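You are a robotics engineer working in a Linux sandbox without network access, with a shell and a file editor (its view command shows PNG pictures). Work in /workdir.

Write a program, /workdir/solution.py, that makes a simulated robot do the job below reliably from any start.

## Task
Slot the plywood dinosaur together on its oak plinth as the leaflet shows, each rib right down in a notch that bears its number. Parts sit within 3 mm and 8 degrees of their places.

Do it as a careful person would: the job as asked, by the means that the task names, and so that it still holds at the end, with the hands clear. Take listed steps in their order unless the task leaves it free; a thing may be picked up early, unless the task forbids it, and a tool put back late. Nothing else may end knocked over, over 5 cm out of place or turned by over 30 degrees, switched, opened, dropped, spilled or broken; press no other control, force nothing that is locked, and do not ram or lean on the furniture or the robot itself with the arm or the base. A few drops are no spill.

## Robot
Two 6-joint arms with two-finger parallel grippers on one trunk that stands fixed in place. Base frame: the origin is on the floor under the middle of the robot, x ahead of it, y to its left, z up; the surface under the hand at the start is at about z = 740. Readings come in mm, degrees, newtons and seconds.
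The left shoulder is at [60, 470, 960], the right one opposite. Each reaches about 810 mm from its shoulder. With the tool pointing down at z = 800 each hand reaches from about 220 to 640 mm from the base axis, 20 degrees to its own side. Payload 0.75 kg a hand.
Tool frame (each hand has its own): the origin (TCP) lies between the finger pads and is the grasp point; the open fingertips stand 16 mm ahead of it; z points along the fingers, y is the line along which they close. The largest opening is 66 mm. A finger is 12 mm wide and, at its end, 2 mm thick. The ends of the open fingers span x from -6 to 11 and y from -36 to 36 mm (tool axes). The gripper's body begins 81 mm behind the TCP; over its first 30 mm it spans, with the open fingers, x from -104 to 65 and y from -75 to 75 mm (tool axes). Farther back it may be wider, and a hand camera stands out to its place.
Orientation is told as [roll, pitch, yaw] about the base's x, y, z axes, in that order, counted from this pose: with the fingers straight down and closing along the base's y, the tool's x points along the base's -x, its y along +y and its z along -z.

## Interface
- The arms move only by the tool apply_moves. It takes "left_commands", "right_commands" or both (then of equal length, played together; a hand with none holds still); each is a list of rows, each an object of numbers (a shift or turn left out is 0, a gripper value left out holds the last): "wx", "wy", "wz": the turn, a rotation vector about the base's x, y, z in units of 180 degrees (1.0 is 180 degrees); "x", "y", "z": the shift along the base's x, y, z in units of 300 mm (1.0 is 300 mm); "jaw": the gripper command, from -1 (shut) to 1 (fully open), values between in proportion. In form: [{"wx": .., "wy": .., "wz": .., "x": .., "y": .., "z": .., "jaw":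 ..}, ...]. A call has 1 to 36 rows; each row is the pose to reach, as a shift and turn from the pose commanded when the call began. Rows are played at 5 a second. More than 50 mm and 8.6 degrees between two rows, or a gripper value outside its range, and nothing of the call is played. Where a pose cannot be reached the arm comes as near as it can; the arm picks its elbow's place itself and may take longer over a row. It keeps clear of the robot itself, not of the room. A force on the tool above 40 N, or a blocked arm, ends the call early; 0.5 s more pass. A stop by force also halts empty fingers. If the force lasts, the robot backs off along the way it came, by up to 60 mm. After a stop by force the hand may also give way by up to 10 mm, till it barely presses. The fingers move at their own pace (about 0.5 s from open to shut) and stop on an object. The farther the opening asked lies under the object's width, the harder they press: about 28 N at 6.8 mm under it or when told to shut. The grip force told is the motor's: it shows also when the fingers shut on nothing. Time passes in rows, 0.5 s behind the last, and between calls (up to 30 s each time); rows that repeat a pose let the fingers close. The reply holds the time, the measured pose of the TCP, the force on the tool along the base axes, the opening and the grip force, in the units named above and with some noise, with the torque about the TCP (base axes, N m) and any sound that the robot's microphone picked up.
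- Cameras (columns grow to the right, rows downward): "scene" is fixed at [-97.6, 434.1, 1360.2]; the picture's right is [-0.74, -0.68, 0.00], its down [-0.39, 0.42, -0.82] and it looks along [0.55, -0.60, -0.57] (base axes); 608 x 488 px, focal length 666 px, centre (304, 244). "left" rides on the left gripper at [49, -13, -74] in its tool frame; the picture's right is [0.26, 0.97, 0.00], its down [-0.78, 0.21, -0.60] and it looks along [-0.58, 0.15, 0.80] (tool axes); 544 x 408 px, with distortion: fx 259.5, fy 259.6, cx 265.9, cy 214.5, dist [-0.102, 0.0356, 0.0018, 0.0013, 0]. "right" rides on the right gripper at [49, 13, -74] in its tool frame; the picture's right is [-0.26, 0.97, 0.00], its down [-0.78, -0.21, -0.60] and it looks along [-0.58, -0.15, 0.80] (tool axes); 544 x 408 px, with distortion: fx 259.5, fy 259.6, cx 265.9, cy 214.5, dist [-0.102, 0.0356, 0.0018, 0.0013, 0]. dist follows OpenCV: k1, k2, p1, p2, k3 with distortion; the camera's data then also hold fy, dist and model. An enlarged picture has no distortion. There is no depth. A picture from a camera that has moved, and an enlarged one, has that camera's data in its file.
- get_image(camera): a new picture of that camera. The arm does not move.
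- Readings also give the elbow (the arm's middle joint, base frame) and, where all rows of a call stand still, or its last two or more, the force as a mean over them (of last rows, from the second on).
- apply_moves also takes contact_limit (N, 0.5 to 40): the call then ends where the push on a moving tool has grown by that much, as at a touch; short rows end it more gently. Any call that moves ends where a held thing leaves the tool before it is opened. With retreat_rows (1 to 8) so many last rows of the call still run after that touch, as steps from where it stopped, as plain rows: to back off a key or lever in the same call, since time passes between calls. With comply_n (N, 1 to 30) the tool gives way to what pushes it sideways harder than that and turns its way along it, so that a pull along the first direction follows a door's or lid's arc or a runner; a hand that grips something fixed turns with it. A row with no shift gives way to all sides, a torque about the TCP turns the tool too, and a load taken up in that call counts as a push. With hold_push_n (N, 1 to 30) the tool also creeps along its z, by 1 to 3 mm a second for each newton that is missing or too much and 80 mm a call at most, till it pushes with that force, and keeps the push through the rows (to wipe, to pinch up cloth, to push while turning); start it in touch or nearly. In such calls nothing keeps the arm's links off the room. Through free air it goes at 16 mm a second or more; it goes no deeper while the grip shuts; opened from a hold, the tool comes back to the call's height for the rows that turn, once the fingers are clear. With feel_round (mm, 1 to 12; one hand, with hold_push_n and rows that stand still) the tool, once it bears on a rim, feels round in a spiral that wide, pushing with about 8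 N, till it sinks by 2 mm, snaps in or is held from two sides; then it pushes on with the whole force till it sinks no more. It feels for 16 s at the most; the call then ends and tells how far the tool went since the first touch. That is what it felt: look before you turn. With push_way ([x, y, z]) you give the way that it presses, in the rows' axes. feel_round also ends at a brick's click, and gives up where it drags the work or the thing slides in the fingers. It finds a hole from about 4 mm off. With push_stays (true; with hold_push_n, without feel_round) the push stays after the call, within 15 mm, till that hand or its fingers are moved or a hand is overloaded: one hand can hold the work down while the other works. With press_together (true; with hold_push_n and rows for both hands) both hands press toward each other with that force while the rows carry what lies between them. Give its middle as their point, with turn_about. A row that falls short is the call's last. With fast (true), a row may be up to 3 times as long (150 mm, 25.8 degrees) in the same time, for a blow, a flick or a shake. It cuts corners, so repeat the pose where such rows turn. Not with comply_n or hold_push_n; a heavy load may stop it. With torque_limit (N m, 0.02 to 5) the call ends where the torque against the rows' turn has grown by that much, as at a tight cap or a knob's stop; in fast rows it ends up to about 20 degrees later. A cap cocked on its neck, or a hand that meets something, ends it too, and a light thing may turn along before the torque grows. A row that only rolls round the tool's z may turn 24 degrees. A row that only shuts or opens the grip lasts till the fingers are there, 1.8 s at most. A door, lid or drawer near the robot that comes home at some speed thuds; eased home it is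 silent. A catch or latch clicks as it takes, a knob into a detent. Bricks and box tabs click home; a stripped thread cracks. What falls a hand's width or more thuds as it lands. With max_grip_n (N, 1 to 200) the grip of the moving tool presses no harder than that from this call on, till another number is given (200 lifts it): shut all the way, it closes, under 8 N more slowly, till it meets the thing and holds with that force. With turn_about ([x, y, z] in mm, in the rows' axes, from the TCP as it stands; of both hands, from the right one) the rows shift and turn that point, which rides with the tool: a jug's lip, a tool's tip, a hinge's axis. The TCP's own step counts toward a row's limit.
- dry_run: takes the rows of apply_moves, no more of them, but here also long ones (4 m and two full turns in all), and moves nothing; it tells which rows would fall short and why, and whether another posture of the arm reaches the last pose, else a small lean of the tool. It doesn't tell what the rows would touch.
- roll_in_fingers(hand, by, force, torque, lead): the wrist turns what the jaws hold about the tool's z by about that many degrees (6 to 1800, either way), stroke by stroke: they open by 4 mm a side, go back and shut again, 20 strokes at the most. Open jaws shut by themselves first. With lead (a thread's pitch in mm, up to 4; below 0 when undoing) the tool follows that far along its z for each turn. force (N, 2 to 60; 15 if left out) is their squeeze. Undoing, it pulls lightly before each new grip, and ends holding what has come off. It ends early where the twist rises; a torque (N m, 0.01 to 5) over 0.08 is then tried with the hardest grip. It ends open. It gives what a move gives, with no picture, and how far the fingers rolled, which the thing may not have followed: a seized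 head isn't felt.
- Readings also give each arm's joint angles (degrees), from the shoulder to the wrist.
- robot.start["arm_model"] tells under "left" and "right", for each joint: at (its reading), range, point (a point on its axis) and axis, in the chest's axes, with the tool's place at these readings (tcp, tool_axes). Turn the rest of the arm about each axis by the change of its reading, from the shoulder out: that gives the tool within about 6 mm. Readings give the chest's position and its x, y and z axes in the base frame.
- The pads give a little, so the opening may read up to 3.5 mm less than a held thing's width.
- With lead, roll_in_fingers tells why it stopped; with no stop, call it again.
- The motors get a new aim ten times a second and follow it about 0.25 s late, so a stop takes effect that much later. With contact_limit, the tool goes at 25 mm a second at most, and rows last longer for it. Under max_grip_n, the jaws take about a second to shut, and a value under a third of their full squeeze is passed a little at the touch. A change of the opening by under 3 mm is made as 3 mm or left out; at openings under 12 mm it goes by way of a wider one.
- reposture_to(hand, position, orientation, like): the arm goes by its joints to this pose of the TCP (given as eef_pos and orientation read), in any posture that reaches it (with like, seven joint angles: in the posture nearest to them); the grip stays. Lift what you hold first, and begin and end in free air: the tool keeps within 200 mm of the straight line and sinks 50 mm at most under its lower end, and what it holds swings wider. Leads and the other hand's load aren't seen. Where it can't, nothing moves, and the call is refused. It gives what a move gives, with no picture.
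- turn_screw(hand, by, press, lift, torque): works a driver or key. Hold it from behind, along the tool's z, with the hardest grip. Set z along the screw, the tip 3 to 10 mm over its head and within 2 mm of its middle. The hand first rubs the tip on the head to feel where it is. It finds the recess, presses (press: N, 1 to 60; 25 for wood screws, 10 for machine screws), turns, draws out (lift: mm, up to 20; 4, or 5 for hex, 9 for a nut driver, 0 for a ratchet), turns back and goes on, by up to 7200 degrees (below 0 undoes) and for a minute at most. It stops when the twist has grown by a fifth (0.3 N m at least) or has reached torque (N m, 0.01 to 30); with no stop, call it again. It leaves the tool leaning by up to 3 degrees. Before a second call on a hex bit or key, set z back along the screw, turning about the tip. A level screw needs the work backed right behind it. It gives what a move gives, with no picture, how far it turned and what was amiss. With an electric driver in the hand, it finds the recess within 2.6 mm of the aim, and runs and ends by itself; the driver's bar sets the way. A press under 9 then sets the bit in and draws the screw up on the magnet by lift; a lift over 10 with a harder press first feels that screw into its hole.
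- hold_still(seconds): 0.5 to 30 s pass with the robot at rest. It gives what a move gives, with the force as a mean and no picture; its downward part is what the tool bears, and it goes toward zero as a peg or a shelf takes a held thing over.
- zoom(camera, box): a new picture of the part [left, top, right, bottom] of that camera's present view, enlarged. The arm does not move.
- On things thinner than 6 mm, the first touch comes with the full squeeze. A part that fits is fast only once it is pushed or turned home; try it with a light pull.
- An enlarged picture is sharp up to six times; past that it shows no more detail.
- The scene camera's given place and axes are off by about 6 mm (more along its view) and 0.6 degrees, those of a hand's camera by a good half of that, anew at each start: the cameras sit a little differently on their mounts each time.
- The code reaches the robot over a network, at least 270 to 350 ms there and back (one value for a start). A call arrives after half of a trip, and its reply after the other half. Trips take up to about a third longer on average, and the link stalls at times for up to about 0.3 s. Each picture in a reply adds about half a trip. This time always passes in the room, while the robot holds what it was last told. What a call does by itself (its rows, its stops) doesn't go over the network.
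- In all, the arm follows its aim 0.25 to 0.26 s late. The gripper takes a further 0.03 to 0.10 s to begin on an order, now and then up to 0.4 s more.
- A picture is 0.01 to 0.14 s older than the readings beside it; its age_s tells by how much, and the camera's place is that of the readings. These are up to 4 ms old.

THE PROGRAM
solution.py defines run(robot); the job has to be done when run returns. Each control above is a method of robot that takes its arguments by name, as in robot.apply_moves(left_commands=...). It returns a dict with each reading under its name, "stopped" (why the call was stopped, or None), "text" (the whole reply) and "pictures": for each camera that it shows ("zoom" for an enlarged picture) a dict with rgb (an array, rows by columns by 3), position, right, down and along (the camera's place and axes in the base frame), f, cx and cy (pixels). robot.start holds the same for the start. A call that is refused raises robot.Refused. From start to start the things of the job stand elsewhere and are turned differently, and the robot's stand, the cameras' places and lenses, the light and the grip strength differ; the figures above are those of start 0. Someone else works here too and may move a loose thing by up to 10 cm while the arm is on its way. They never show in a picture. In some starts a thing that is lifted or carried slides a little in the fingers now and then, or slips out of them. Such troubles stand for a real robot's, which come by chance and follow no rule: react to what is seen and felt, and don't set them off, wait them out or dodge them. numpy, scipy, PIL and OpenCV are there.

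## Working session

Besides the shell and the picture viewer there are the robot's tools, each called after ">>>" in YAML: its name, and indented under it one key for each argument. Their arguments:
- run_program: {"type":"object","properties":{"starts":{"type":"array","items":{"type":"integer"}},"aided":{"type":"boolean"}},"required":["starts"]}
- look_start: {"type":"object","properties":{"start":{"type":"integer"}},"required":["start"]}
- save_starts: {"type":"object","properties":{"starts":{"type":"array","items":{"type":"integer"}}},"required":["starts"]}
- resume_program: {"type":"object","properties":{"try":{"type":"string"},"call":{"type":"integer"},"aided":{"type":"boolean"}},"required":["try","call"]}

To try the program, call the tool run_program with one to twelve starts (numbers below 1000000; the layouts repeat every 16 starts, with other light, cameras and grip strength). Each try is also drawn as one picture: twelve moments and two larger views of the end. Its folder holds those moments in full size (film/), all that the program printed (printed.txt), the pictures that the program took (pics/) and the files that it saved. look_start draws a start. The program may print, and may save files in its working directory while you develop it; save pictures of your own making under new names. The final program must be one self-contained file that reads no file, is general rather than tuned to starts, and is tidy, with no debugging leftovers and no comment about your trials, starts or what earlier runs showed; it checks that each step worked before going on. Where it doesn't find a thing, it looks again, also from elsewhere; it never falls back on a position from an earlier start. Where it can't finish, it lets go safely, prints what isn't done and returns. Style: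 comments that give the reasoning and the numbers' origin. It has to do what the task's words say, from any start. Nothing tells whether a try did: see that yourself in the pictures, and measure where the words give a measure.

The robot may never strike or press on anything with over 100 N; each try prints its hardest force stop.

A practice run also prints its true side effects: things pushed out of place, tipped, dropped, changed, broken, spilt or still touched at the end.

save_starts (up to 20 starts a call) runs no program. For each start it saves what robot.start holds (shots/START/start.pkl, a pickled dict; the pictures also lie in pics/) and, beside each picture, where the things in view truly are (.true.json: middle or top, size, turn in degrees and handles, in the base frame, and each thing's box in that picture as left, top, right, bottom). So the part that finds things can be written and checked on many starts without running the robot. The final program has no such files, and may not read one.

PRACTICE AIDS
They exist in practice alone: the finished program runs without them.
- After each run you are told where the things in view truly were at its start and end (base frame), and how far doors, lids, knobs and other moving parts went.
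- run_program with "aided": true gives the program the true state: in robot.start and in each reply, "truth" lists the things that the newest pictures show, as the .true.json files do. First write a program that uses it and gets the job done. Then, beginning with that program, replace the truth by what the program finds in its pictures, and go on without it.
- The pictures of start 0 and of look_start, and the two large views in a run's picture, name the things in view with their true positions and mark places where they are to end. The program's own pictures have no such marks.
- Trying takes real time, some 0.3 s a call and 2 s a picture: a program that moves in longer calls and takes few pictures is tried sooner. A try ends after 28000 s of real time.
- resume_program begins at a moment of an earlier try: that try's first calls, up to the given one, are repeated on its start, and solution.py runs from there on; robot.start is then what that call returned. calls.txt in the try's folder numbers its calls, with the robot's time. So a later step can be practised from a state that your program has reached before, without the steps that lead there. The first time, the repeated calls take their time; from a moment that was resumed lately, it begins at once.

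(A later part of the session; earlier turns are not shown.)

```bash
cd /workdir; for s in 172 177; do echo "== $s"; awk '/^=== seat/{b=""} {b=b"\n"$0} END{print b}' runs/057_start$s/log.txt | grep -v -E 'find_part S|agreement|trouble at|take miss|^  \[|check_model' | cut -c1-170 | head -24; done
```

```text
== 172

=== seat 7 rib 5
 choose 4.500000000000001 11 13 of 33
 pick left 6.0 [392. 158. 746.] [19.6 -0.  41. ] [-155.9    0.    90. ]
  fit151@449 take S | rib 5 d=[0.2 0.3 0.5] [0.2 0.  0.1] sup 0.97/62
 hand over 0
  fit152@464 take S | rib 5 d=[-1.3  0.1  0. ] [ 0.   0.2 -0. ] sup 0.85/88
  fit154@477 inspect S | rib 5 d=[ 2.5  0.3 -0.1] [ 0.1 -0.4 -0. ] sup 0.94/181
  fit155@477 inspect | rib 5 d=[-1.5 -0.1  0.4] [-0.  -0.1 -0.3] |  d=[-0.6 -1.3 -0.3] [-0.  -0.   0.1] sup 0.97/258 0.93/176
  fit156@479 insert | rib 5 d=[-0.   0.1 -0.1] [ 0.  -0.  -0.1] sup 0.73/88
 4.2 1.4 1.0  [ 0.3 -0.5 22.3]  [ 0.3 -0.6 19. ]  [ 0.  -1.1 15.1]  [ 0.2 -0.7 11. ]  [0.1 0.6 7.2]  [1.6 2.3 5.9]  [3.3 3.  5.7] debt 6.8 [ 0.8 -1.   0.1]
 5.4 2.4 2.5 2.1 1.2  [-1.4 -0.8 20.1]  [-0.  -0.1 19.5]  [ 1.2  0.5 14.7]  [ 0.3  0.  10.6]  [ 0.8 -0.   6.2]  [2.5 1.  5.9]  [3.1 2.4 5.7] debt 8.7 [ 0.5 -1.2 -0.1]
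 5.7 0.9 1.1 0.8  [ 0.6  0.5 21.2]  [ 0.5  0.2 18.7]  [ 0.4 -0.1 14.9]  [ 0.4 -0.3 11.1]  [ 0.8 -0.4  7.6]  [ 2.2 -0.   5.9]  [2.6 0.3 5.7] debt 8.1 [ 0.3 -1.  -0. ]
Setback: the rib 5 sticks 6 mm over its seat.
Setback: the left arm has no way to [ 296.  106. 1035.].
Setback: the left arm has no way to [ 296.  107. 1035.].
Setback: the left arm has no way to [ 296.  107. 1035.].
Setback: the left arm has no way to [ 296.  107. 1035.].
Setback: the left arm has no way to [ 296.  107. 1035.].
Traceback (most recent call last):
  File "solution.py", line 1912, in insist
    self.recover(trouble)
    ~~~~~~~~~~~~^^^^^^^^^
  File "solution.py", line 2068, in recover
== 177

=== seat 11 rib 2
 choose -0.9396926207859082 1 12 of 33
 pick right 6.0 [ 315. -544.  745.] [ 0.  0. 56.] [-177.3    0.    31.3]
  fit181@643 take S | rib 2 d=[ 0.4  0.4 -0.1] [-0.1  0.  -0. ] sup 0.96/70
DROP rib 2 right [ 320. -523.  926.] at 653
   !!  ['heard: thud']
Setback: test drop.
  lies [ 297.3 -352.5  770.2] [ 90.2 -79.7  63.1] [ 300.6 -378.2  760.6]
 choose 9.00053801491578 28 31 of 393
 pick right 6.0 [ 297. -353.  770.] [-0.7  0.  52.4] [  0.  -71.5   0. ]
  fit186@677 take S | rib 2 d=[ 0.1  0.2 -0.1] [-0.1 -0.  -0.3] sup 1.00/95
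  fit187@692 inspect S | rib 2 d=[0.6 0.  0.1] [ 0.  -0.4 -0. ] sup 0.25/87
  fit188@692 inspect | rib 2 d=[ 0.2 -0.   0.3] [-0.  -0.1 -0. ] |  d=[-0.1 -0.1 -0. ] [ 0. -0.  0.] sup 0.25/158 0.76/144
  fit189@692 inspect S | rib 2 d=[ 0.6 -0.   0.1] [ 0.  -0.4 -0. ] sup 0.25/87
  fit190@692 inspect | rib 2 d=[ 0.2 -0.   0.3] [-0.  -0.1 -0. ] |  d=[-0.1 -0.1 -0. ] [ 0. -0.  0.] sup 0.25/158 0.76/144
  fit191@692 inspect S | rib 2 d=[ 0.6 -0.   0.1] [ 0.  -0.5 -0. ] sup 0.25/87
  fit192@692 inspect | rib 2 d=[ 0.2 -0.   0.3] [-0.  -0.1 -0. ] |  d=[-0.1 -0.1 -0. ] [ 0. -0.  0.] sup 0.25/158 0.76/145
  fit193@692 inspect S | rib 2 d=[0.6 0.  0.1] [ 0.  -0.4 -0. ] sup 0.25/87
  fit194@692 inspect | rib 2 d=[ 0.2 -0.   0.3] [-0.  -0.1 -0. ] |  d=[-0.1 -0.1 -0. ] [ 0. -0.  0.] sup 0.25/158 0.76/144
Setback: the rib 2 does not lie in the fingers as it should.
  fit195@695 inspect S | rib 2 d=[0.6 0.  0.2] [-0.  -0.3 -0. ] sup 0.44/82
  fit196@695 inspect | rib 2 d=[ 0.3 -0.   0.2] [-0.  0. -0.] |  d=[-0.2 -0.1 -0.1] [ 0. -0.  0.] sup 0.57/151 0.76/145
  fit197@695 inspect S | rib 2 d=[ 0.6 -0.   0.2] [-0.  -0.2 -0. ] sup 0.44/82
```

```bash
cd /workdir; ls; wc -l src/*.py; cat build.sh; cat src/50_bench.py
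```

```text
__pycache__
build.sh
dev
dump.py
mont.py
pics
runs
shots
solution.py
src
src_v1
src_v2
src_v3
src_v4
src_v5
src_v6
start0
tidy_043.py
tidy_053.py
tidy_056.py
   109 src/00_head.py
   132 src/10_solids.py
    86 src/20_kit.py
   320 src/30_vision.py
   353 src/40_arm.py
   312 src/50_bench.py
   660 src/60_job.py
  1972 total
#!/bin/bash
# ./build.sh [dev tail files]; without tails: the final program, with the #DEV lines left out
cd /workdir
if [ $# -eq 0 ]; then cat src/*.py | grep -v '#DEV' > solution.py; else cat src/*.py "$@" > solution.py; fi
python3 -m py_compile solution.py
# ---------------------------------------------------------------- finding the things and calibrating the arms

TABLE = 740.0        # about; the survey measures it
DECK, DECK_FRONT = 832.0, 190.0   # the robot's own deck, as the scene camera shows it
TABLE_END = 330.0    # from the right rack's middle, as the hand's camera shows it; a wall stands behind
CLOSE = 950.0        # the hand's height for close views: 70 mm over the tallest part in a rack
SEEN = .55           # share of its edges that a thing must show to count as found


class Bench:
    """The two arms and what stands on the table. The arms' readings are off by up to some degrees,
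    but in a way that fixed errors of joints, base and tool explain to 0.3 mm. The survey finds those
    errors from views of the things that are screwed down, and with them where everything is."""

    def __init__(self, robot):
        self.robot = robot
        self.left, self.right = self.arms = Arm(robot, "left"), Arm(robot, "right")
        self.left.partner, self.right.partner = self.right, self.left
        self.table, self.wall = TABLE, -np.inf
        self.barred = []    # viewpoints on the way to which an arm was stopped
        self.things, self.fixtures, self.shots, self.sightings = [], [], [], []
        self.racks, self.stand, self.parts = {}, None, []
        self.screens = []   # stand in for the parts in the racks till those are told apart
        self.backbone = Body(BACKBONE, name="backbone")

    def view(self, arm, points=None):
        """A picture from a hand's camera, enlarged round the points if any are given."""
        box = [0, 0, *arm.lens["rgb"].shape[1::-1]] if points is None else arm.box_around(points)
        picture = self.robot.zoom(camera=arm.side, box=[float(edge) for edge in box])["pictures"]["zoom"]
        arm.note(camera_pose(picture) @ inverse(arm.told_mount))
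        return View(picture, arm.camera, self.left.bodies + self.right.bodies)

    def on(self, root):
        return [body for body in self.things if body.rides_on(root)]

    def floor(self, x):
        """The height of the table or, near the robot, of the deck that its arms stand on."""
        return np.where(x < DECK_FRONT, DECK, self.table)

    def loaded(self, arm, pose):
        """The gripper, and what it holds, as they would be at a pose."""
        hand = Body(None, arm.eased(pose))
        return gripper_bodies(hand, arm.gap) + ([Body(arm.held.solid, arm.held.local, hand)] if arm.held else [])

    def raised(self, arm, poses, swept=()):
        """The poses, raised where needed till gripper and load pass 15 mm over all that is near them
        or near the swept poses."""
        loads = [corners_of(self.loaded(arm, pose)) for pose in [*poses, *swept]]
        hang = max(load[0, 2] - load[:, 2].min() for load in loads) + TIP
        plan = np.vstack([load[load[:, 2] < load[:, 2].min() + 100, :2] for load in loads])
        tops = [self.floor(plan[:, 0].min() - 40)]
        for body in self.things:
            corners = corners_of([body])
            near = ((plan > corners[:, :2].min(0) - 40) & (plan < corners[:, :2].max(0) + 40)).all(1)
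            if body is not arm.held and near.any():
                tops.append(corners[:, 2].max())
        return [shift(z=max(max(tops) + 15 + hang - pose[2, 3], 0)) @ pose for pose in poses]

    def crowded(self, arm, pose, others, room):
        """Whether, at a pose, the hand comes nearer than room to the other hand, or a link within
        25 mm of the other arm. Others are the bodies of that arm, the two links last."""
        hand, links = self.loaded(arm, pose), arm.limb_at(pose, arm.gap)[-2:]
        return (clearance(others[:-2], hand) < room
                or min(clearance(others[-2:], hand), clearance(others, links)) < 25)

    def routes(self, arm, goal):
        """The ways up, across and down to a pose that the arm can follow, clear of the wall. The way across
        is straight or the arc that the joints would take, with or without a detour to the arm's own side."""
        start, angles = arm.pose, arm.angles_for(goal)
        if angles is None:
            return
        arc = [arm.true_pose(between) for between in np.linspace(arm.angles, angles, 7)]
        # Halfway, the hand is turned as it is on the arc, so it never winds past the joints' limits.
        half = frame((start[:3, 3] + goal[:3, 3]) / 2, arc[3][:3, :3].T)
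        for across, detour in itertools.product(([start, half, goal], arc), (0, 80, 160)):
            corners = [start, *(shift(y=detour * arm.way) @ pose for pose in across), goal] if detour else across
            way = self.raised(arm, corners, passing(corners)) + [goal]
            rightmost = min(corners_of(self.loaded(arm, pose))[:, 1].min() for pose in way[1:])
            if rightmost > self.wall and arm.flows(way):
                yield way

    def travel(self, arm, goal, gap=None, room=40):
        """Goes to a pose. If the other arm crowds the way, that goes aside first or, if it is busy, is skirted."""
        other = arm.partner
        bodies = [other.held] * bool(other.held) + other.limb_at(other.pose, other.gap)

        def free(way):
            return room is None or not any(self.crowded(arm, pose, bodies, room) for pose in passing([arm.pose, *way]))

        ways = self.routes(arm, goal)
        way = next(ways, None)
        if way is None:
            raise Trouble(f"the {arm.side} arm has no way to {goal[:3, 3].round()}")
        if not free(way):
            if other.held:
                way = next(filter(free, ways), way)
            else:
                self.stand_by(other, room=None)
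        arm.move(*way, gap=gap)

    def stand_by(self, arm, gap=None, room=40, height=1000):
        """Takes a hand to its own side, clear of the model and of the other hand."""
        self.travel(arm, shift(330, 300 * arm.way, height) @ pointing(-60 * arm.way, 30), gap, room)

    def look_at(self, arm, point, height, yaw, lean):
        """Takes the camera to face a point, and tells whether it got there. Where the arm is too short,
        the hand leans more and turns so that the wrist comes nearer to the shoulder."""
        bearing = arm.bearing(point)
        for share in np.linspace(0, 1, 9):
            pose = arm.looking_at(np.array(point), height, yaw + share * (bearing - yaw), lean + share * (45 - lean))
            fresh = all(apart(pose, other)[0] > 50 for other in self.barred)
            if fresh and arm.reaches(pose) and any(self.routes(arm, pose)):
                try:
                    self.travel(arm, pose)
                    return True
                except Stopped as trouble:
                    print(f"Setback: {trouble}.")
                    self.barred.append(pose)
                    break
        return False

    def find_mount(self, arm):
        """Fits the camera's place on the gripper to the outline of the open fingertips.
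        One background may mislead, so all the arm's views count."""
        shots, tips = [view for who, view, _ in self.shots if who is arm], arm.bodies[:2]
        views = [copy.copy(view) for view in shots]
        for view in views:
            view.camera, view.grippers = arm.camera, arm.bodies
        fit(views, [], tips, {arm.camera: leeway(3, .3)}, search=True)
        if support(views, [], tips)[0] < SEEN - .1:
            raise Trouble(f"the {arm.side} camera does not show its fingertips")
        arm.mount = arm.camera.local
        for view in shots:
            view.camera.local = arm.mount

    def find(self, arm, bodies, materials, headings, looks, slack, ways=(np.eye(4),)):
        """Looks from one place after another till it finds the bodies, which ride on the first of them.
        Each likely place is tried in all the ways. From this far, a little less than SEEN has to do."""
        root, start = bodies[0], bodies[0].local
        others = [body for body in self.things if body not in bodies]
        scene = others + bodies + self.screens
        for look in looks:
            if not self.look_at(arm, *look):
                continue
            view, tried = self.view(arm), []
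            for pose, way in itertools.product(likely_places(view, bodies, materials, headings, look[0]), ways):
                root.local = pose @ way
                fit([view], scene, bodies, {root: slack}, search=True)
                tried.append((certainty([view], scene, bodies), root.local))
            merit, pose = max(tried, key=lambda entry: entry[0], default=(0, None))
            root.local = pose if merit > .45 else start
            if merit > .45:
                self.things = others + bodies
                return view
        raise Trouble(f"the {root.name} is not to be found")

    def look_round(self, spot, height, points=None):
        """Views of a spot from up to four sides that the arm nearest to it can get to."""
        arm = min(self.arms, key=lambda arm: np.linalg.norm(spot - arm.pivots[0]))
        stations = (-70, 25), (0, 45), (0, -5), (70, 25), (-35, 10), (35, 10)
        views = (self.view(arm, points) for aslant, lean in stations
                 if self.look_at(arm, spot, height, arm.bearing(spot) + aslant, lean))
        return list(itertools.islice(views, 4))

    def find_part(self, part):
        """Finds a part that has fallen: first under the place where it was last, then round every fixture."""
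        self.things = [body for body in self.things if body is not part]
        scene, last = self.things + [part], part.local
        slack = leeway(3, 3, shift(*part.solid.corners.mean(0)))
        roots = [body for body in self.things if body.parent is None]
        for body in [part, *sorted(roots, key=lambda root: apart(root.pose, last)[0])]:
            spot = np.r_[corners_of([body]).mean(0)[:2], self.table]
            views, tried = self.look_round(spot, 1030), []
            if REC: save((views, self.things, part, spot), "fits/%03d_lost.pkl" % SPY.n)  #DEV
            poses = likely_poses(views, self.things, part.solid, spot) if views else []
            for part.local in poses + [pose @ FLIP for pose in poses if part is self.backbone]:
                fit(views, scene, [part], {part: slack}, search=True)
                tried.append((certainty(views, scene, [part]), part.local))
            merit, part.local = max(tried, key=lambda entry: entry[0], default=(0, last))
            if merit > .3:
                corners = corners_of([part])
                views = self.look_round(corners.mean(0), 1000, corners)
                fit(views, scene, [part], {part: slack}, search=True)
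                print("  lies", show_pose(part.pose), corners_of([part]).mean(0).round(1))  #DEV
                if certainty(views, scene, [part]) > SEEN - .1:
                    self.things = scene
                    return
        part.local = last
        raise Lost(part, f"the {part.name} is not to be found")

    def sight(self, arm, view, angles, root, slack=None):
        """Notes where a fixture lies as seen from the camera. With a slack, it is searched for."""
        before, bodies, scene = root.local, self.on(root), self.things + self.screens
        spread = leeway(10, 3, inverse(root.pose) @ view.camera.parent.pose) if slack is None else slack
        gained = fit([view], scene, bodies, {root: spread}, search=slack is not None)
        if certainty([view], scene, bodies) > .4:
            seen = inverse(view.camera.pose) @ root.pose
            # The readings' own scatter, 0.2 mm and 0.05 degrees at the camera, comes on top of the fit's.
            scatter = leeway(.2, .05, inverse(seen))
            doubt = spread @ np.linalg.inv(gained + 1e-3 * np.eye(6)) @ spread.T + scatter @ scatter.T
            self.sightings.append((arm, angles, root, inverse(seen), np.linalg.inv(np.linalg.cholesky(doubt))))
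        root.local = before

    def adjust(self):
        """Solves for the arms' errors, the table's height and the fixtures' places from all sightings."""
        # Told: the hand is off by some mm and 2 to 6 degrees. The wrist's joints account for most of it.
        likely = np.r_[np.radians([1, 1, 1, 4, 3, 3]), [4] * 3, np.radians([.5] * 3), [4] * 3, np.radians([1] * 3)]

        def misfit(values):
            for arm, errors in zip(self.arms, values[:36].reshape(2, 18)):
                arm.errors = errors * likely
            for (root, height), (x, y, angle) in zip(self.fixtures, values[37:].reshape(-1, 3)):
                root.local = shift(x, y, TABLE + values[36] + height) @ turn(z=angle)
            # A fixture without a sighting just stays where it is.
            return np.concatenate([values[:36], values[36:37] / 3, (values - start)[37:] / 100] + [
                weight @ untwist(back @ inverse(arm.true_pose(angles) @ arm.mount) @ root.pose)
                for arm, angles, root, back, weight in self.sightings])

        start = np.concatenate([arm.errors / likely for arm in self.arms] + [[0]]
                               + [[*root.pose[:2, 3], heading(root.pose)] for root, _ in self.fixtures])
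        values = start
        for loss in ("soft_l1", "cauchy"):   # the second round all but ignores a sighting that does not agree
            values = least_squares(misfit, values, loss=loss, f_scale=3, ftol=1e-4).x
        misfit(values)
        self.table = TABLE + values[36]
        for arm in self.arms:
            arm.rebuild()
        for arm, view, angles in self.shots:
            view.camera.parent.local = arm.true_pose(angles)

    def shoot(self, arm, root, view=None):
        """Adds a view of a fixture from where the arm stands to the calibration."""
        view = view or self.view(arm)
        self.shots.append((arm, view, arm.angles))
        self.sight(arm, view, arm.angles, root, leeway(7, 2.5, inverse(root.pose) @ arm.pose))

    def survey_fixture(self, arm, bodies, looks, height, ways):
        """Finds a thing of stained wood whose top lies at a height over the table, and calibrates on it."""
        view = self.find(arm, bodies, (STAINED, FACE, CUT), range(-90, 90, 5), looks, leeway(12, 4), ways)
        self.fixtures.append((bodies[0], height))
        self.shoot(arm, bodies[0], view)
        self.adjust()
        return bodies[0]

    def circle(self, arm, root, stations):
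        """Views of a fixture with the wrist turned and bent in different ways."""
        for yaw, lean in stations:
            if self.look_at(arm, root.pose[:3, 3], CLOSE, yaw, lean):
                self.shoot(arm, root)
        self.adjust()

    def survey(self):
        """Finds both racks and the backbone's stand between them, and calibrates on them. The stand and
        the left rack are seen by both arms, which ties the two together."""
        left, right = self.left, self.right
        for arm in self.arms:
            arm.grip(66)
            arm.find_play()
            # The work lies ahead and to the right, with a rack at either end; each look covers 600 mm.
            spots = [(450, 100), (380, 250), (520, -20)] if arm is left else [(450, -540), (380, -380), (520, -650)]
            looks = [((x, y, TABLE), 1060, yaw, 0) for yaw in (-90, -50) for x, y in spots]
            rack = Body(RACK, shift(z=TABLE + 18), name=f"{arm.side} rack")
            self.screens += [Body(SHAPES["rib 4"], slot, rack) for slot in SLOTS]
            # A rack that is matched one slot off still shows most of its edges, so those places compete.
            self.racks[arm] = self.survey_fixture(arm, [rack], looks, 18, [shift(x) for x in (0, -30, 30)])
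        self.wall = self.racks[right].pose[1, 3] - TABLE_END
        self.circle(left, self.racks[left], [(-20, 5), (-110, 15), (-90, 45), (-70, 0)])
        self.stand_by(left)
        self.circle(right, self.racks[right], [(-90, 30), (10, -15), (60, 20), (90, -10)])

        stand = Body(STAND, shift(z=TABLE + 6), name="backbone's stand")
        self.backbone.parent = stand
        uprights = [Body(UPRIGHT, shift(x) @ turn(z=90), stand) for x in (-LEG_PITCH, LEG_PITCH)]
        middle = (self.racks[left].pose[:3, 3] + self.racks[right].pose[:3, 3]) / 2
        looks = [(middle + (x, y, 0), 1060, 0, 5) for x in (80, -50) for y in (0, -120, 120)]
        self.stand = self.survey_fixture(right, [stand, self.backbone, *uprights], looks, 6, [np.eye(4), FLIP])
        self.circle(right, stand, [(-25, 10), (25, 35), (70, 15)])
        self.circle(right, self.racks[left], [(90, 35)])
        self.stand_by(right)
        self.circle(left, stand, [(-65, 40)])

        for arm in self.arms:
            self.find_mount(arm)
        self.adjust()
        self.parts, self.screens = self.name_parts(), []
        # With the parts known and the views in place, every view tells more, and of every fixture.
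        self.sightings = []
        for (arm, view, angles), (root, _) in itertools.product(self.shots, self.fixtures):
            if support([view], self.things, self.on(root))[1] > 150:
                self.sight(arm, view, angles, root)
        self.adjust()

    def name_parts(self):
        """Tells the parts in the racks by their outlines; the kit has two of each."""
        kinds = [*SHAPES] * 2
        parts = [Body(None, slot, rack) for rack in self.racks.values() for slot in SLOTS]
        views = {rack: [view for who, view, _ in self.shots if who is arm][:5] for arm, rack in self.racks.items()}
        # The first round knows nothing of what hides what; the second takes that from the first.
        for _ in range(2):
            shares = np.zeros((len(parts), len(SHAPES)))
            for row, part in zip(shares, parts):
                others = [part.parent] + [other for other in parts
                                          if other.solid and other.parent is part.parent and other is not part]
                for column, shape in enumerate(SHAPES.values()):
                    guess = Body(shape, part.local, part.parent)
                    row[column] = support(views[part.parent], others + [guess], [guess])[0]
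            for part, column in zip(parts, linear_sum_assignment(-np.tile(shares, 2))[1]):
                part.name, part.solid = kinds[column], SHAPES[kinds[column]]
        self.things += parts
        return parts
```

```bash
cd /workdir; cat src/60_job.py | head -420
```

```text
# ---------------------------------------------------------------- grips and seats

SPARE = 7.0          # the fingers open by this beyond a part: slim enough between ribs 22 mm apart
AJAR = PLY + SPARE
STANDOFF = 45.0      # the fingers come in, and draw back, by this much along their own length
HANDOVER = 5.0       # the cost of a handover; a degree of skew in a grip costs 1


def grips_at(x, z, leans):
    """Poses of the tool in a part's frame, from both sides, with the fingers' ends at x, z."""
    return [side @ shift(x, 0, z) @ pointing(0, lean) @ inverse(PAD) for lean in leans for side in (np.eye(4), FLIP)]


def seating_grips(name):
    """Grips from above that keep the fingers off the joint, best first. More lean gives more reach."""
    if name == "backbone":
        return grips_at(0, 50, (0, 20, 40))
    if name == "leg frame":
        return grips_at(0, 77, (0, 15, 30, 45))
    if name == "spike":
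        return grips_at(-15.5, 38, (20, 35, 5, 50))
    return grips_at(0, SHAPES[name].box[1, 1] - 17, (20, 35, 5, 45))


def passing_grips(name):
    """Grips from the side that leave the top free for the other hand."""
    if name == "backbone":
        return grips_at(-55, 45, (60,))
    if name == "leg frame":
        # Only 7 mm in from the edge: the far slot may ask for skew, and a deep grip would twist the leg tight.
        return grips_at(-29, 76, (60, 70))
    if name == "spike":
        return grips_at(-15, 36, (60, 70))
    size = int(name[-1])
    return grips_at(-5.8 - 2.75 * size, 16 + 5 * size, (50, 60, 70, 100))


@functools.cache
def loose_grips(solid):
    """Grips, with their widths, for a part that lies anyhow: on the faces, all round the outline, and
    across any two edges within 15 degrees of parallel. All are within 70 mm of the line of balance."""
    normal, sides, grips = np.array([0., 1, 0]), [], []
    ring = solid.corners[:len(solid.outline)] * (1, 0, 1)
    for ends in np.stack([ring, np.roll(ring, -1, 0)], 1):
        length = np.linalg.norm(ends[1] - ends[0])
        inward = np.cross(normal, ends[1] - ends[0]) / length
        if length > 7 and abs(ends[:, 0].mean()) < 70:
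            sides.append((ends, inward * -np.sign(solid.outside(ends.mean(0, keepdims=True) + inward))))

    def add(spot, closing, way, width, tilts):
        for sign, tilt in itertools.product((1, -1), tilts):
            pad = frame(spot, [np.cross(sign * closing, way), sign * closing, way]) @ turn(y=tilt)
            grip = pad @ shift(z=-abs(tilt) / 12) @ inverse(PAD)   # tilted, a corner of the fingertip goes ahead
            if clearance([Body(solid)], gripper_at(grip, width + SPARE)) > 2:
                grips.append((grip, width))

    for ends, inward in sides:
        if solid.outside(ends.mean(0, keepdims=True) + 10 * inward) < -2:
            add(ends.mean(0) + 10 * inward, normal, inward, PLY, (0, 35, -35))
    for (ends, inward), (others, backward) in itertools.combinations(sides, 2):
        if inward @ backward < -np.cos(np.radians(15)):
            closing = (inward - backward) / np.linalg.norm(inward - backward)
            along = np.cross(closing, normal)
            pairs = [pair[np.argsort(pair @ along)] for pair in (ends, others)]
            first, last = max(pair[0] @ along for pair in pairs), min(pair[1] @ along for pair in pairs)
            near, far = (np.interp((first + last) / 2, pair @ along, pair @ closing) for pair in pairs)
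            if last - first > 4 and 10 < far - near < 52:
                # The fingertips go past the part or, if it lies on something, stop 2 mm short of that.
                for way, depth in itertools.product((normal, -normal), (6, 1)):
                    add((along * (first + last) + closing * (near + far)) / 2 + depth * way,
                        closing, way, far - near, (0, 25, -25))
    return grips


def between(holding, coming, width=PLY):
    """How far a gripper that comes in to one grip stays from the gripper that has the other."""
    holder = gripper_at(holding, max(20, width + SPARE))
    return min(clearance(gripper_at(coming @ shift(z=-back), 20), holder) for back in (0, STANDOFF / 2, STANDOFF))


@functools.cache
def grip_table(name):
    """All grips on a kind of part, and the cost of a handover from each to each."""
    grips = seating_grips(name) + passing_grips(name)
    return grips, np.where([[between(one, other) > 9 for other in grips] for one in grips], HANDOVER, np.inf)


class Seat(Body):
    """Where a part belongs. The mouths are the points of the part that enter first. They can touch
    nothing while the part is higher than clear, and are lined up to within so many mm."""

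    def __init__(self, name, local, parent, mouths, clear, within):
        super().__init__(None, local, parent, name)
        self.mouths, self.clear, self.within = np.array(mouths, float), clear, within
        self.part, self.tries = None, 0


def seats_on(plinth, backbone):
    """The leaflet's steps 2 to 6. The ribs go in from the ends toward the middle, so that
    the fingers never have a taller rib beside them."""
    seats = [Seat("leg frame", shift(x, 0, -SUNK) @ turn(z=90), plinth, [(-29, 0, 0), (29, 0, 0)], SUNK + 3, .5)
             for x in (-LEG_PITCH, LEG_PITCH)]
    # The floors of the legs' notches are 88 mm over their feet, the roofs of the backbone's at 34 mm.
    seats.append(Seat("backbone", shift(z=88 - 34 - SUNK), plinth, [(-LEG_PITCH, 0, 24), (LEG_PITCH, 0, 24)], 26, .8))
    for notch in (*range(7), *range(13, 6, -1), 14, 15):
        size = min(notch + 1, 14 - notch)
        name, roof = (f"rib {size}", 18 + 6 * size) if notch < 14 else ("spike", 22)
        seats.append(Seat(name, shift(NOTCHES[notch], 0, FLOORS[notch] - roof) @ turn(z=90), backbone,
                          [(0, 0, roof - 10)], 26 if notch < 14 else 35, .8))
    return seats


# ---------------------------------------------------------------- the job

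class Moved(Trouble):
    """The plinth is not where it was."""


class Tipped(Trouble):
    """The backbone has risen out of one leg frame and stuck."""


class Job(Bench):
    """Picks the parts, passes them from hand to hand where needed, and slots them in."""

    def __init__(self, robot):
        super().__init__(robot)
        self.plinth = Body(PLINTH, name="plinth")
        self.seats = seats_on(self.plinth, self.backbone)
        self.tried = collections.Counter()

    def prepare(self):
        """The leaflet's step 1. The head is to point the way it does on its stand, which spares a turn."""
        self.survey()
        self.plinth.local = shift(z=self.table + 22) @ turn(z=heading(self.stand.pose))
        self.find_plinth()

    def find_plinth(self):
        """Finds the plinth with all that stands on it. Its x axis runs toward the tail."""
        plinth, arm = self.plinth, self.right
        bodies = [plinth] + [body for body in self.on(plinth) if body is not plinth]
        # The backbone is too long to be swung round in front of the leaflet.
        yaw = heading(arm.pose @ inverse(DOWN)) if arm.held is self.backbone else 0
        looks = [(self.stand.pose[:3, 3] + (x, y, 0), 1060, yaw, 0) for x in (-130, -220) for y in (0, -120, 120)]
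        headings = heading(plinth.pose) + np.arange(-90, 90, 5)
        self.find(arm, bodies, (OAK,), headings, looks, leeway((12, 12, 1), (.3, .3, 4)))
        plinth.local = shift(*plinth.pose[:2, 3], self.table + 22) @ turn(z=heading(plinth.pose))

    # Choosing arms and grips.

    def room_for(self, arm, poses, part, gap=AJAR, others=None):
        """How far gripper and forearm would stay from table, deck and wall, and from other things than the part."""
        others = [body for body in (self.things if others is None else others) if body is not part]
        lumps = [lump for pose in poses for lump in arm.limb_at(pose, gap)]
        x, y, z = corners_of(lumps).T
        return min(clearance(lumps, others), (z - self.floor(x)).min(), y.min() - self.wall)

    def way_round(self, arm, part, grip, seat):
        """Which way round the arm can seat a part held in this grip, or None. It has to reach the seat
        with the camera on the robot's side, and the fingers have to fit in beside what is there."""
        for flip in [np.eye(4)] if part is self.backbone else [np.eye(4), FLIP]:
            pose = seat.pose @ flip @ grip
            if ((part is self.backbone or pose[0, 0] < 0) and arm.works_at(pose)
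                    and arm.reaches(shift(z=seat.clear + 12) @ pose)
                    and self.room_for(arm, [pose, shift(z=15) @ pose], part) > 0):
                return flip
        return None

    def costs(self, part, seat):
        """For each arm and grip, the cost of getting the part from there into the seat. A grip costs 2
        for each rank; the left arm 1 more, since the plinth lies on the right arm's side. One that
        would not do if it came out 2 degrees off is the last resort."""
        grips, handovers = grip_table(part.name)
        direct = {arm: np.full(len(grips), np.inf) for arm in self.arms}
        for arm, (rank, grip) in itertools.product(self.arms, enumerate(seating_grips(part.name))):
            if self.way_round(arm, part, grip, seat) is not None:
                tight = any(self.way_round(arm, part, grip @ turn(y=tilt), seat) is None for tilt in (-2, 2))
                direct[arm][rank] = rank // 2 * 2 + (arm is self.left) + 3 * HANDOVER * tight
        costs = direct
        for _ in range(3):
            costs = {arm: np.minimum(direct[arm], (handovers + costs[arm.partner]).min(1)) for arm in self.arms}
        return costs

    def pick_cost(self, arm, part, grip, width=PLY):
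        """The skew that the arm needs to reach a part, and more for a tight or low approach. The fingers
        pinch with their very ends, so they take up to 10 degrees of skew."""
        pose = part.pose @ grip
        poses = [pose @ shift(z=-STANDOFF)] + [shift(z=height) @ pose for height in (0, 12, 25, 40)]
        if not all(arm.works_at(pose, ease=10) for pose in poses[:2]):
            return np.inf
        room = self.room_for(arm, poses, part, width + SPARE)
        spared = self.on(self.plinth) if part.parent in self.racks.values() else []
        if room < .5 or (spared and self.room_for(arm, poses, part, others=spared) < 10):
            return np.inf
        return sum(apart(arm.eased(pose), pose)[1] for pose in poses[:2]) + max(3 - room, 0) + pose[2, 2]

    def can_seat(self, arm, seat):
        """Whether the part lies in the fingers near enough to a seating grip, and the arm gets it there."""
        part, grip = arm.held, inverse(arm.held.local)
        return (any(np.all(np.less(apart(grip @ PAD, good @ PAD), (7, 12))) for good in seating_grips(part.name))
                and self.way_round(arm, part, grip, seat) is not None)

    # Taking parts.

    def take(self, arm, part, grip, slack, width=PLY):
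        """From the standoff: looks at the part, goes in along the fingers and grips it."""
        view, before = self.view(arm, corners_of([part])), part.local
        for widening in (1, 4):
            fit([view], self.things, [part], {part: slack * widening}, search=True)
            if support([view], self.things, [part])[0] > SEEN - .1:
                break
            part.local = before
        else:
            raise Trouble(f"the {part.name} is not where it was")
        goal, way = arm.eased(part.pose @ grip), (part.pose @ grip)[:3, 2]
        # The fingers are lined up where they would still clear the part by 5 mm if they were shut.
        back = next((back for back in range(10, 36, 2)
                     if clearance([Body(part.solid)], gripper_at(grip @ shift(z=-back), 0)[:2]) > 5), 36)
        arm.settle(shift(*-back * way) @ goal, 15 * way, (0, 0, TIP), 1.3)
        # The first step ends 8 mm past the edge, so a finger that meets it pushes with 12 N at most.
        for left in (max(back - 13, 0), 0):
            spot = place(goal, (0, 0, TIP)) - left * way
            arm.step(spot - arm.tip)
            print(" take miss", back, ((arm.tip - spot) @ goal[:3, :3]).round(1), end="" if left else "\n")  #DEV
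            if np.linalg.norm(spot - arm.tip) > 5.5:
                raise Trouble(f"the fingers do not get round the {part.name}")
        # Gently on the faces, since the part cannot give way yet; across the edges the fingertips drag on the table.
        arm.grip(0, force=4 if width == PLY else 15)
        if abs(arm.gap - width) > 1.5 + width / 12:
            raise Trouble(f"the fingers closed to {arm.gap} mm on the {part.name}")
        arm.grip(0)

    def back_off(self, arm):
        """Opens the fingers and draws them back along their length."""
        arm.grip(max(arm.gap + (SPARE + 1) * arm.shut, AJAR))
        arm.move(arm.pose @ shift(z=-STANDOFF), pace=12, touching=True)

    def hold(self, arm, part, grip):
        """Books the part as held. The pads set it square and in the middle between them."""
        part.hang_on(arm.hand)
        off = inverse(part.local @ grip @ PAD) @ PAD
        axis = np.cross(off[:3, 1], (0, 1, 0))
        square = shift(off[0, 3], 0, off[2, 3]) @ twist([0, 0, 0, *axis]) @ shift(*-off[:3, 3]) @ off
        part.local, arm.held = PAD @ inverse(grip @ PAD @ square), part

    def choose(self, part, seat):
        """The arm, grip and width that start the cheapest way of a part to its seat. Each failed try adds 3."""
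        costs, known = self.costs(part, seat), grip_table(part.name)[0]
        grips = [(grip, PLY) for grip in known] + (loose_grips(part.solid) if part.parent is None else [])
        options = [(np.inf, None, None)]
        for arm, (rank, (grip, width)) in itertools.product(self.arms, enumerate(grips)):
            cost = costs[arm][rank] if rank < len(known) else HANDOVER
            if cost < np.inf:
                cost += self.pick_cost(arm, part, grip, width) + 3 * self.tried[part, arm, rank]
            if cost < np.inf and rank >= len(known):
                cost += min((onward for onward, other in zip(costs[arm.partner], known)
                             if between(grip, other, width) > 9), default=np.inf)
            options.append((cost, arm, rank))
        cost, arm, rank = min(options, key=lambda option: option[0])
        print(" choose", cost, rank, sum(o[0] < np.inf for o in options), "of", len(options))  #DEV
        if cost == np.inf:
            raise Trouble(f"there is no way to take the {part.name} to its seat")
        self.tried[part, arm, rank] += 1
        return arm, *grips[rank]

    def draw_out(self, arm, rise):
        """Lifts the fingertips by so many mm, pulling with 20 N at most; tells whether they got there.
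        A part that is pulled askew jams like a drawer, so each step steers back over the start."""
        start, aimed = arm.tip, 6
        arm.move(shift(z=aimed) @ arm.pose, touching=True)
        for _ in range(20):
            x, y, z = arm.tip - start
            print(" ", np.round([x, y, z], 1), end="\n" if z > rise else "")  #DEV
            if z > rise:
                return True
            up = 5 * (aimed < z + (3 if np.hypot(x, y) > 1.2 else 9))
            aimed += up
            arm.step((-.7 * x, -.7 * y, up))
        return False

    def pick(self, part, seat):
        """Takes a part out of its slot, or up from where it has fallen."""
        arm, grip, width = self.choose(part, seat)
        print(" pick", arm.side, round(width, 1), part.pose[:3, 3].round(), show_pose(grip @ PAD))  #DEV
        self.travel(arm, part.pose @ grip @ shift(z=-STANDOFF), width + SPARE)
        # A part in a slot can slide along it and lean a little.
        slack = leeway((2.5, 1.2, .8), (1.5, .5, .5)) if part.parent else leeway(1.5, 1, grip @ PAD)
        # Across the edges, the fingertips go on till they just touch what the part lies on.
        self.take(arm, part, grip @ shift(z=2 * (width > PLY)), slack, width)
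        along, stood = part.pose[:3, 0], (part.parent, part.local)
        self.hold(arm, part, grip)
        if not self.draw_out(arm, SUNK + 4):
            arm.held, (part.parent, part.local) = None, stood
            arm.grip(width + SPARE)
            raise Trouble(f"the {part.name} sticks where it stands")
        # The model's head or tail may hang over the rack; then the part leaves sideways.
        rises = {aside: [Body(part.solid, shift(*along * aside + (0, 0, z)) @ part.pose) for z in range(0, 100, 10)]
                 for aside in (0, 25, -25)}
        aside = max(rises, key=lambda aside: min(clearance(rises[aside], self.on(self.plinth)), 10))
        if aside:
            arm.move(shift(*along * aside) @ arm.pose, pace=10, touching=True)
        if stood[0] is None:
            self.inspect(arm)

    def meeting(self, giver, grip):
        """The giver's pose for a handover beside the left rack, with 5 mm between the grippers; or None.
        The least turn of the giver's hand comes first."""
        part, taker = giver.held, giver.partner
        if between(inverse(part.local), grip, giver.gap) < 5:
            return None
        middle = shift(*-part.solid.corners.mean(0))
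        x, y = self.racks[self.left].pose[:2, 3] + (-70, -120)
        others = [body for body in self.things if body is not part]

        def stances(pitches, rolls):
            turns = [turn(z=yaw) @ turn(y=pitch) @ turn(x=roll) @ middle
                     for yaw in range(0, 360, 30) for pitch in pitches for roll in rolls]
            turns.sort(key=lambda stance: apart(stance @ inverse(part.local), giver.pose)[1])
            return itertools.product((950, 1000, 1050), turns)

        # The part stays about upright, unless it was picked up anyhow.
        for height, stance in [*stances((0, -25, 25), (0,)), *stances(range(0, 360, 45), (0, -45, 45))]:
            mine, other = (shift(x, y, height) @ stance @ hand for hand in (inverse(part.local), grip))
            # The taker comes in from 100 mm back, and the giver draws back as far.
            ways = {arm: [pose, pose @ shift(z=-100)] for arm, pose in ((giver, mine), (taker, other))}
            if (all(arm.reaches(pose) for arm, way in ways.items() for pose in way)
                    and all(self.room_for(arm, way, part) > 25 for arm, way in ways.items())
                    and clearance([Body(part.solid, mine @ part.local)], others) > 20
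                    and not any(self.crowded(giver, mine, taker.limb_at(pose, 20), -np.inf) for pose in ways[taker])):
                return mine
        return None

    def choose_meeting(self, giver, seat):
        """The giver's pose, and the cheapest grip in which the other hand can take the part on."""
        part, taker = giver.held, giver.partner
        costs, grips = self.costs(part, seat)[taker], grip_table(part.name)[0]
        costs = costs + [3 * self.tried[part, taker, rank] for rank in range(len(grips))]
        for rank in np.argsort(costs, kind="stable"):
            pose = self.meeting(giver, grips[rank]) if costs[rank] < np.inf else None
            if pose is not None:
                self.tried[part, taker, rank] += 1
                return pose, grips[rank]
        raise Trouble(f"there is no way to pass the {part.name} on")

    def hand_over(self, giver, seat):
        """Passes the part to the other hand. The giver opens only when the taker has it by its true width."""
        part, taker = giver.held, giver.partner
        pose, grip = self.choose_meeting(giver, seat)
        print(" hand over", [g is grip for g in grip_table(part.name)[0]].index(True))  #DEV
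        self.travel(giver, pose)
        standoff = part.pose @ grip @ shift(z=-STANDOFF)
        self.travel(taker, standoff @ shift(z=-50), 20, room=10)
        taker.move(standoff, pace=25)
        self.take(taker, part, grip, leeway((2.5, 2, 2.5), (1, 3, 1), inverse(part.local) @ PAD))
        giver.held = None
        self.hold(taker, part, grip)
        giver.grip(max(20, giver.gap + SPARE + 1))
        giver.move(giver.pose @ shift(z=-30), giver.pose @ shift(z=-100), pace=20, touching=True)

    # Measuring.

    def facing(self, holder, pose):
        """Where the other hand's camera faces the part that the holder would have at a pose,
        as near and as squarely as it can; or None."""
        arm, part = holder.partner, Body(holder.held.solid, pose @ holder.held.local)
        middle = corners_of([part]).mean(0)
        normal = part.pose[:3, 1] * np.sign(part.pose[:3, 1] @ (middle - arm.pivots[0]))
        yaw = np.degrees(np.arctan2(normal[1], normal[0]))
        stations = itertools.product((60, 75, 90, 110, 130), (0, 20, -20, 40, -40, 60, -60))
        for height, aslant in sorted(stations, key=lambda station: station[0] + abs(station[1])):
            station = arm.looking_at(middle, middle[2] + height, yaw + aslant, 60)
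            if (arm.reaches(station) and self.room_for(arm, [station], holder.held, 66) > 30
                    and not self.crowded(holder, pose, arm.limb_at(station, 66), 45)):
                return station
        return None

    def showing(self, arm):
        """A pose for the holder, as near to its own as the other hand can face, and that hand's pose."""
        way = np.subtract((400, 0), arm.pose[:2, 3])
        for yaw, share in itertools.product((0, 45, -45, 90, -90), np.linspace(0, 1, 7)):
            shown = stepped(arm.pose, np.r_[way * share, 0, 0, 0, np.radians(yaw)])
            shown, = self.raised(arm, [shown])
            station = self.facing(arm, shown) if arm.reaches(shown, ease=3) else None
            if station is not None:
                return shown, station
        raise Trouble(f"the {arm.partner.side} camera cannot face the {arm.held.name}")

    def inspect(self, arm):
        """Measures how the part lies in the fingers: edge-on in the hand's own view, face-on in the other's.
        A part that is held across its edges faces the hand's own camera, and may sit askew."""
        part, other, across = arm.held, arm.partner, arm.gap > PLY + 2
        shown, station = self.showing(arm)
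        if apart(shown, arm.pose)[0] > 1:
            self.travel(arm, shown)
        self.travel(other, station, 66, room=10)
        points = np.vstack([corners_of([part]), place(arm.pose, [(0, 0, -5)])])
        own, view = self.view(arm, points), self.view(other, points)
        pad, facing, askew = inverse(part.local) @ PAD, [own if across else view], 4 if across else .3
        # The part can slide and turn between the pads. If it is not near where it was, the search widens.
        before, seen_from = part.local, other.hand.local
        for mm, degrees, needed in ((3, 3, .8), (8, 8, .8), (12, 20, .7), (3, 3, SEEN)):
            fit(facing, self.things, [part], {part: leeway((mm, .5, mm), (askew, degrees, askew), pad)}, search=True)
            fit([view, own], self.things, [part, *arm.bodies[:2]],
                {part: leeway((2, .3, 2), (askew + .4, 2, askew + .4), pad), other.hand: leeway(1, .15)})
            if support(facing, self.things, [part])[0] > needed:
                return
            part.local, other.hand.local = before, seen_from
        raise Trouble(f"the {part.name} does not lie in the fingers as it should")

    def check_model(self, view):
        """Fits the plinth, and the slack of the joints on it, to a view. If that leaves doubt, a wider
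        search, with the backbone free to have tipped, gets the chance to do clearly better."""
        bodies, spine = self.on(self.plinth), self.seats[2]
        near = {self.plinth: leeway((2, 2, 1), (.2, .2, .6))}
        near.update({seat.part: leeway((.6, .3, .2), (.6, .2, .3)) for seat in self.seats[:3] if seat.part})
        wide = {**near, self.plinth: leeway((4, 4, 1), (.2, .2, 1))}
        if spine.part:
            wide[spine.part] = leeway((1.5, .3, 4), (.6, 3, .3))
        best, before = None, [body.local for body in near]
        needed = SEEN - .03
```

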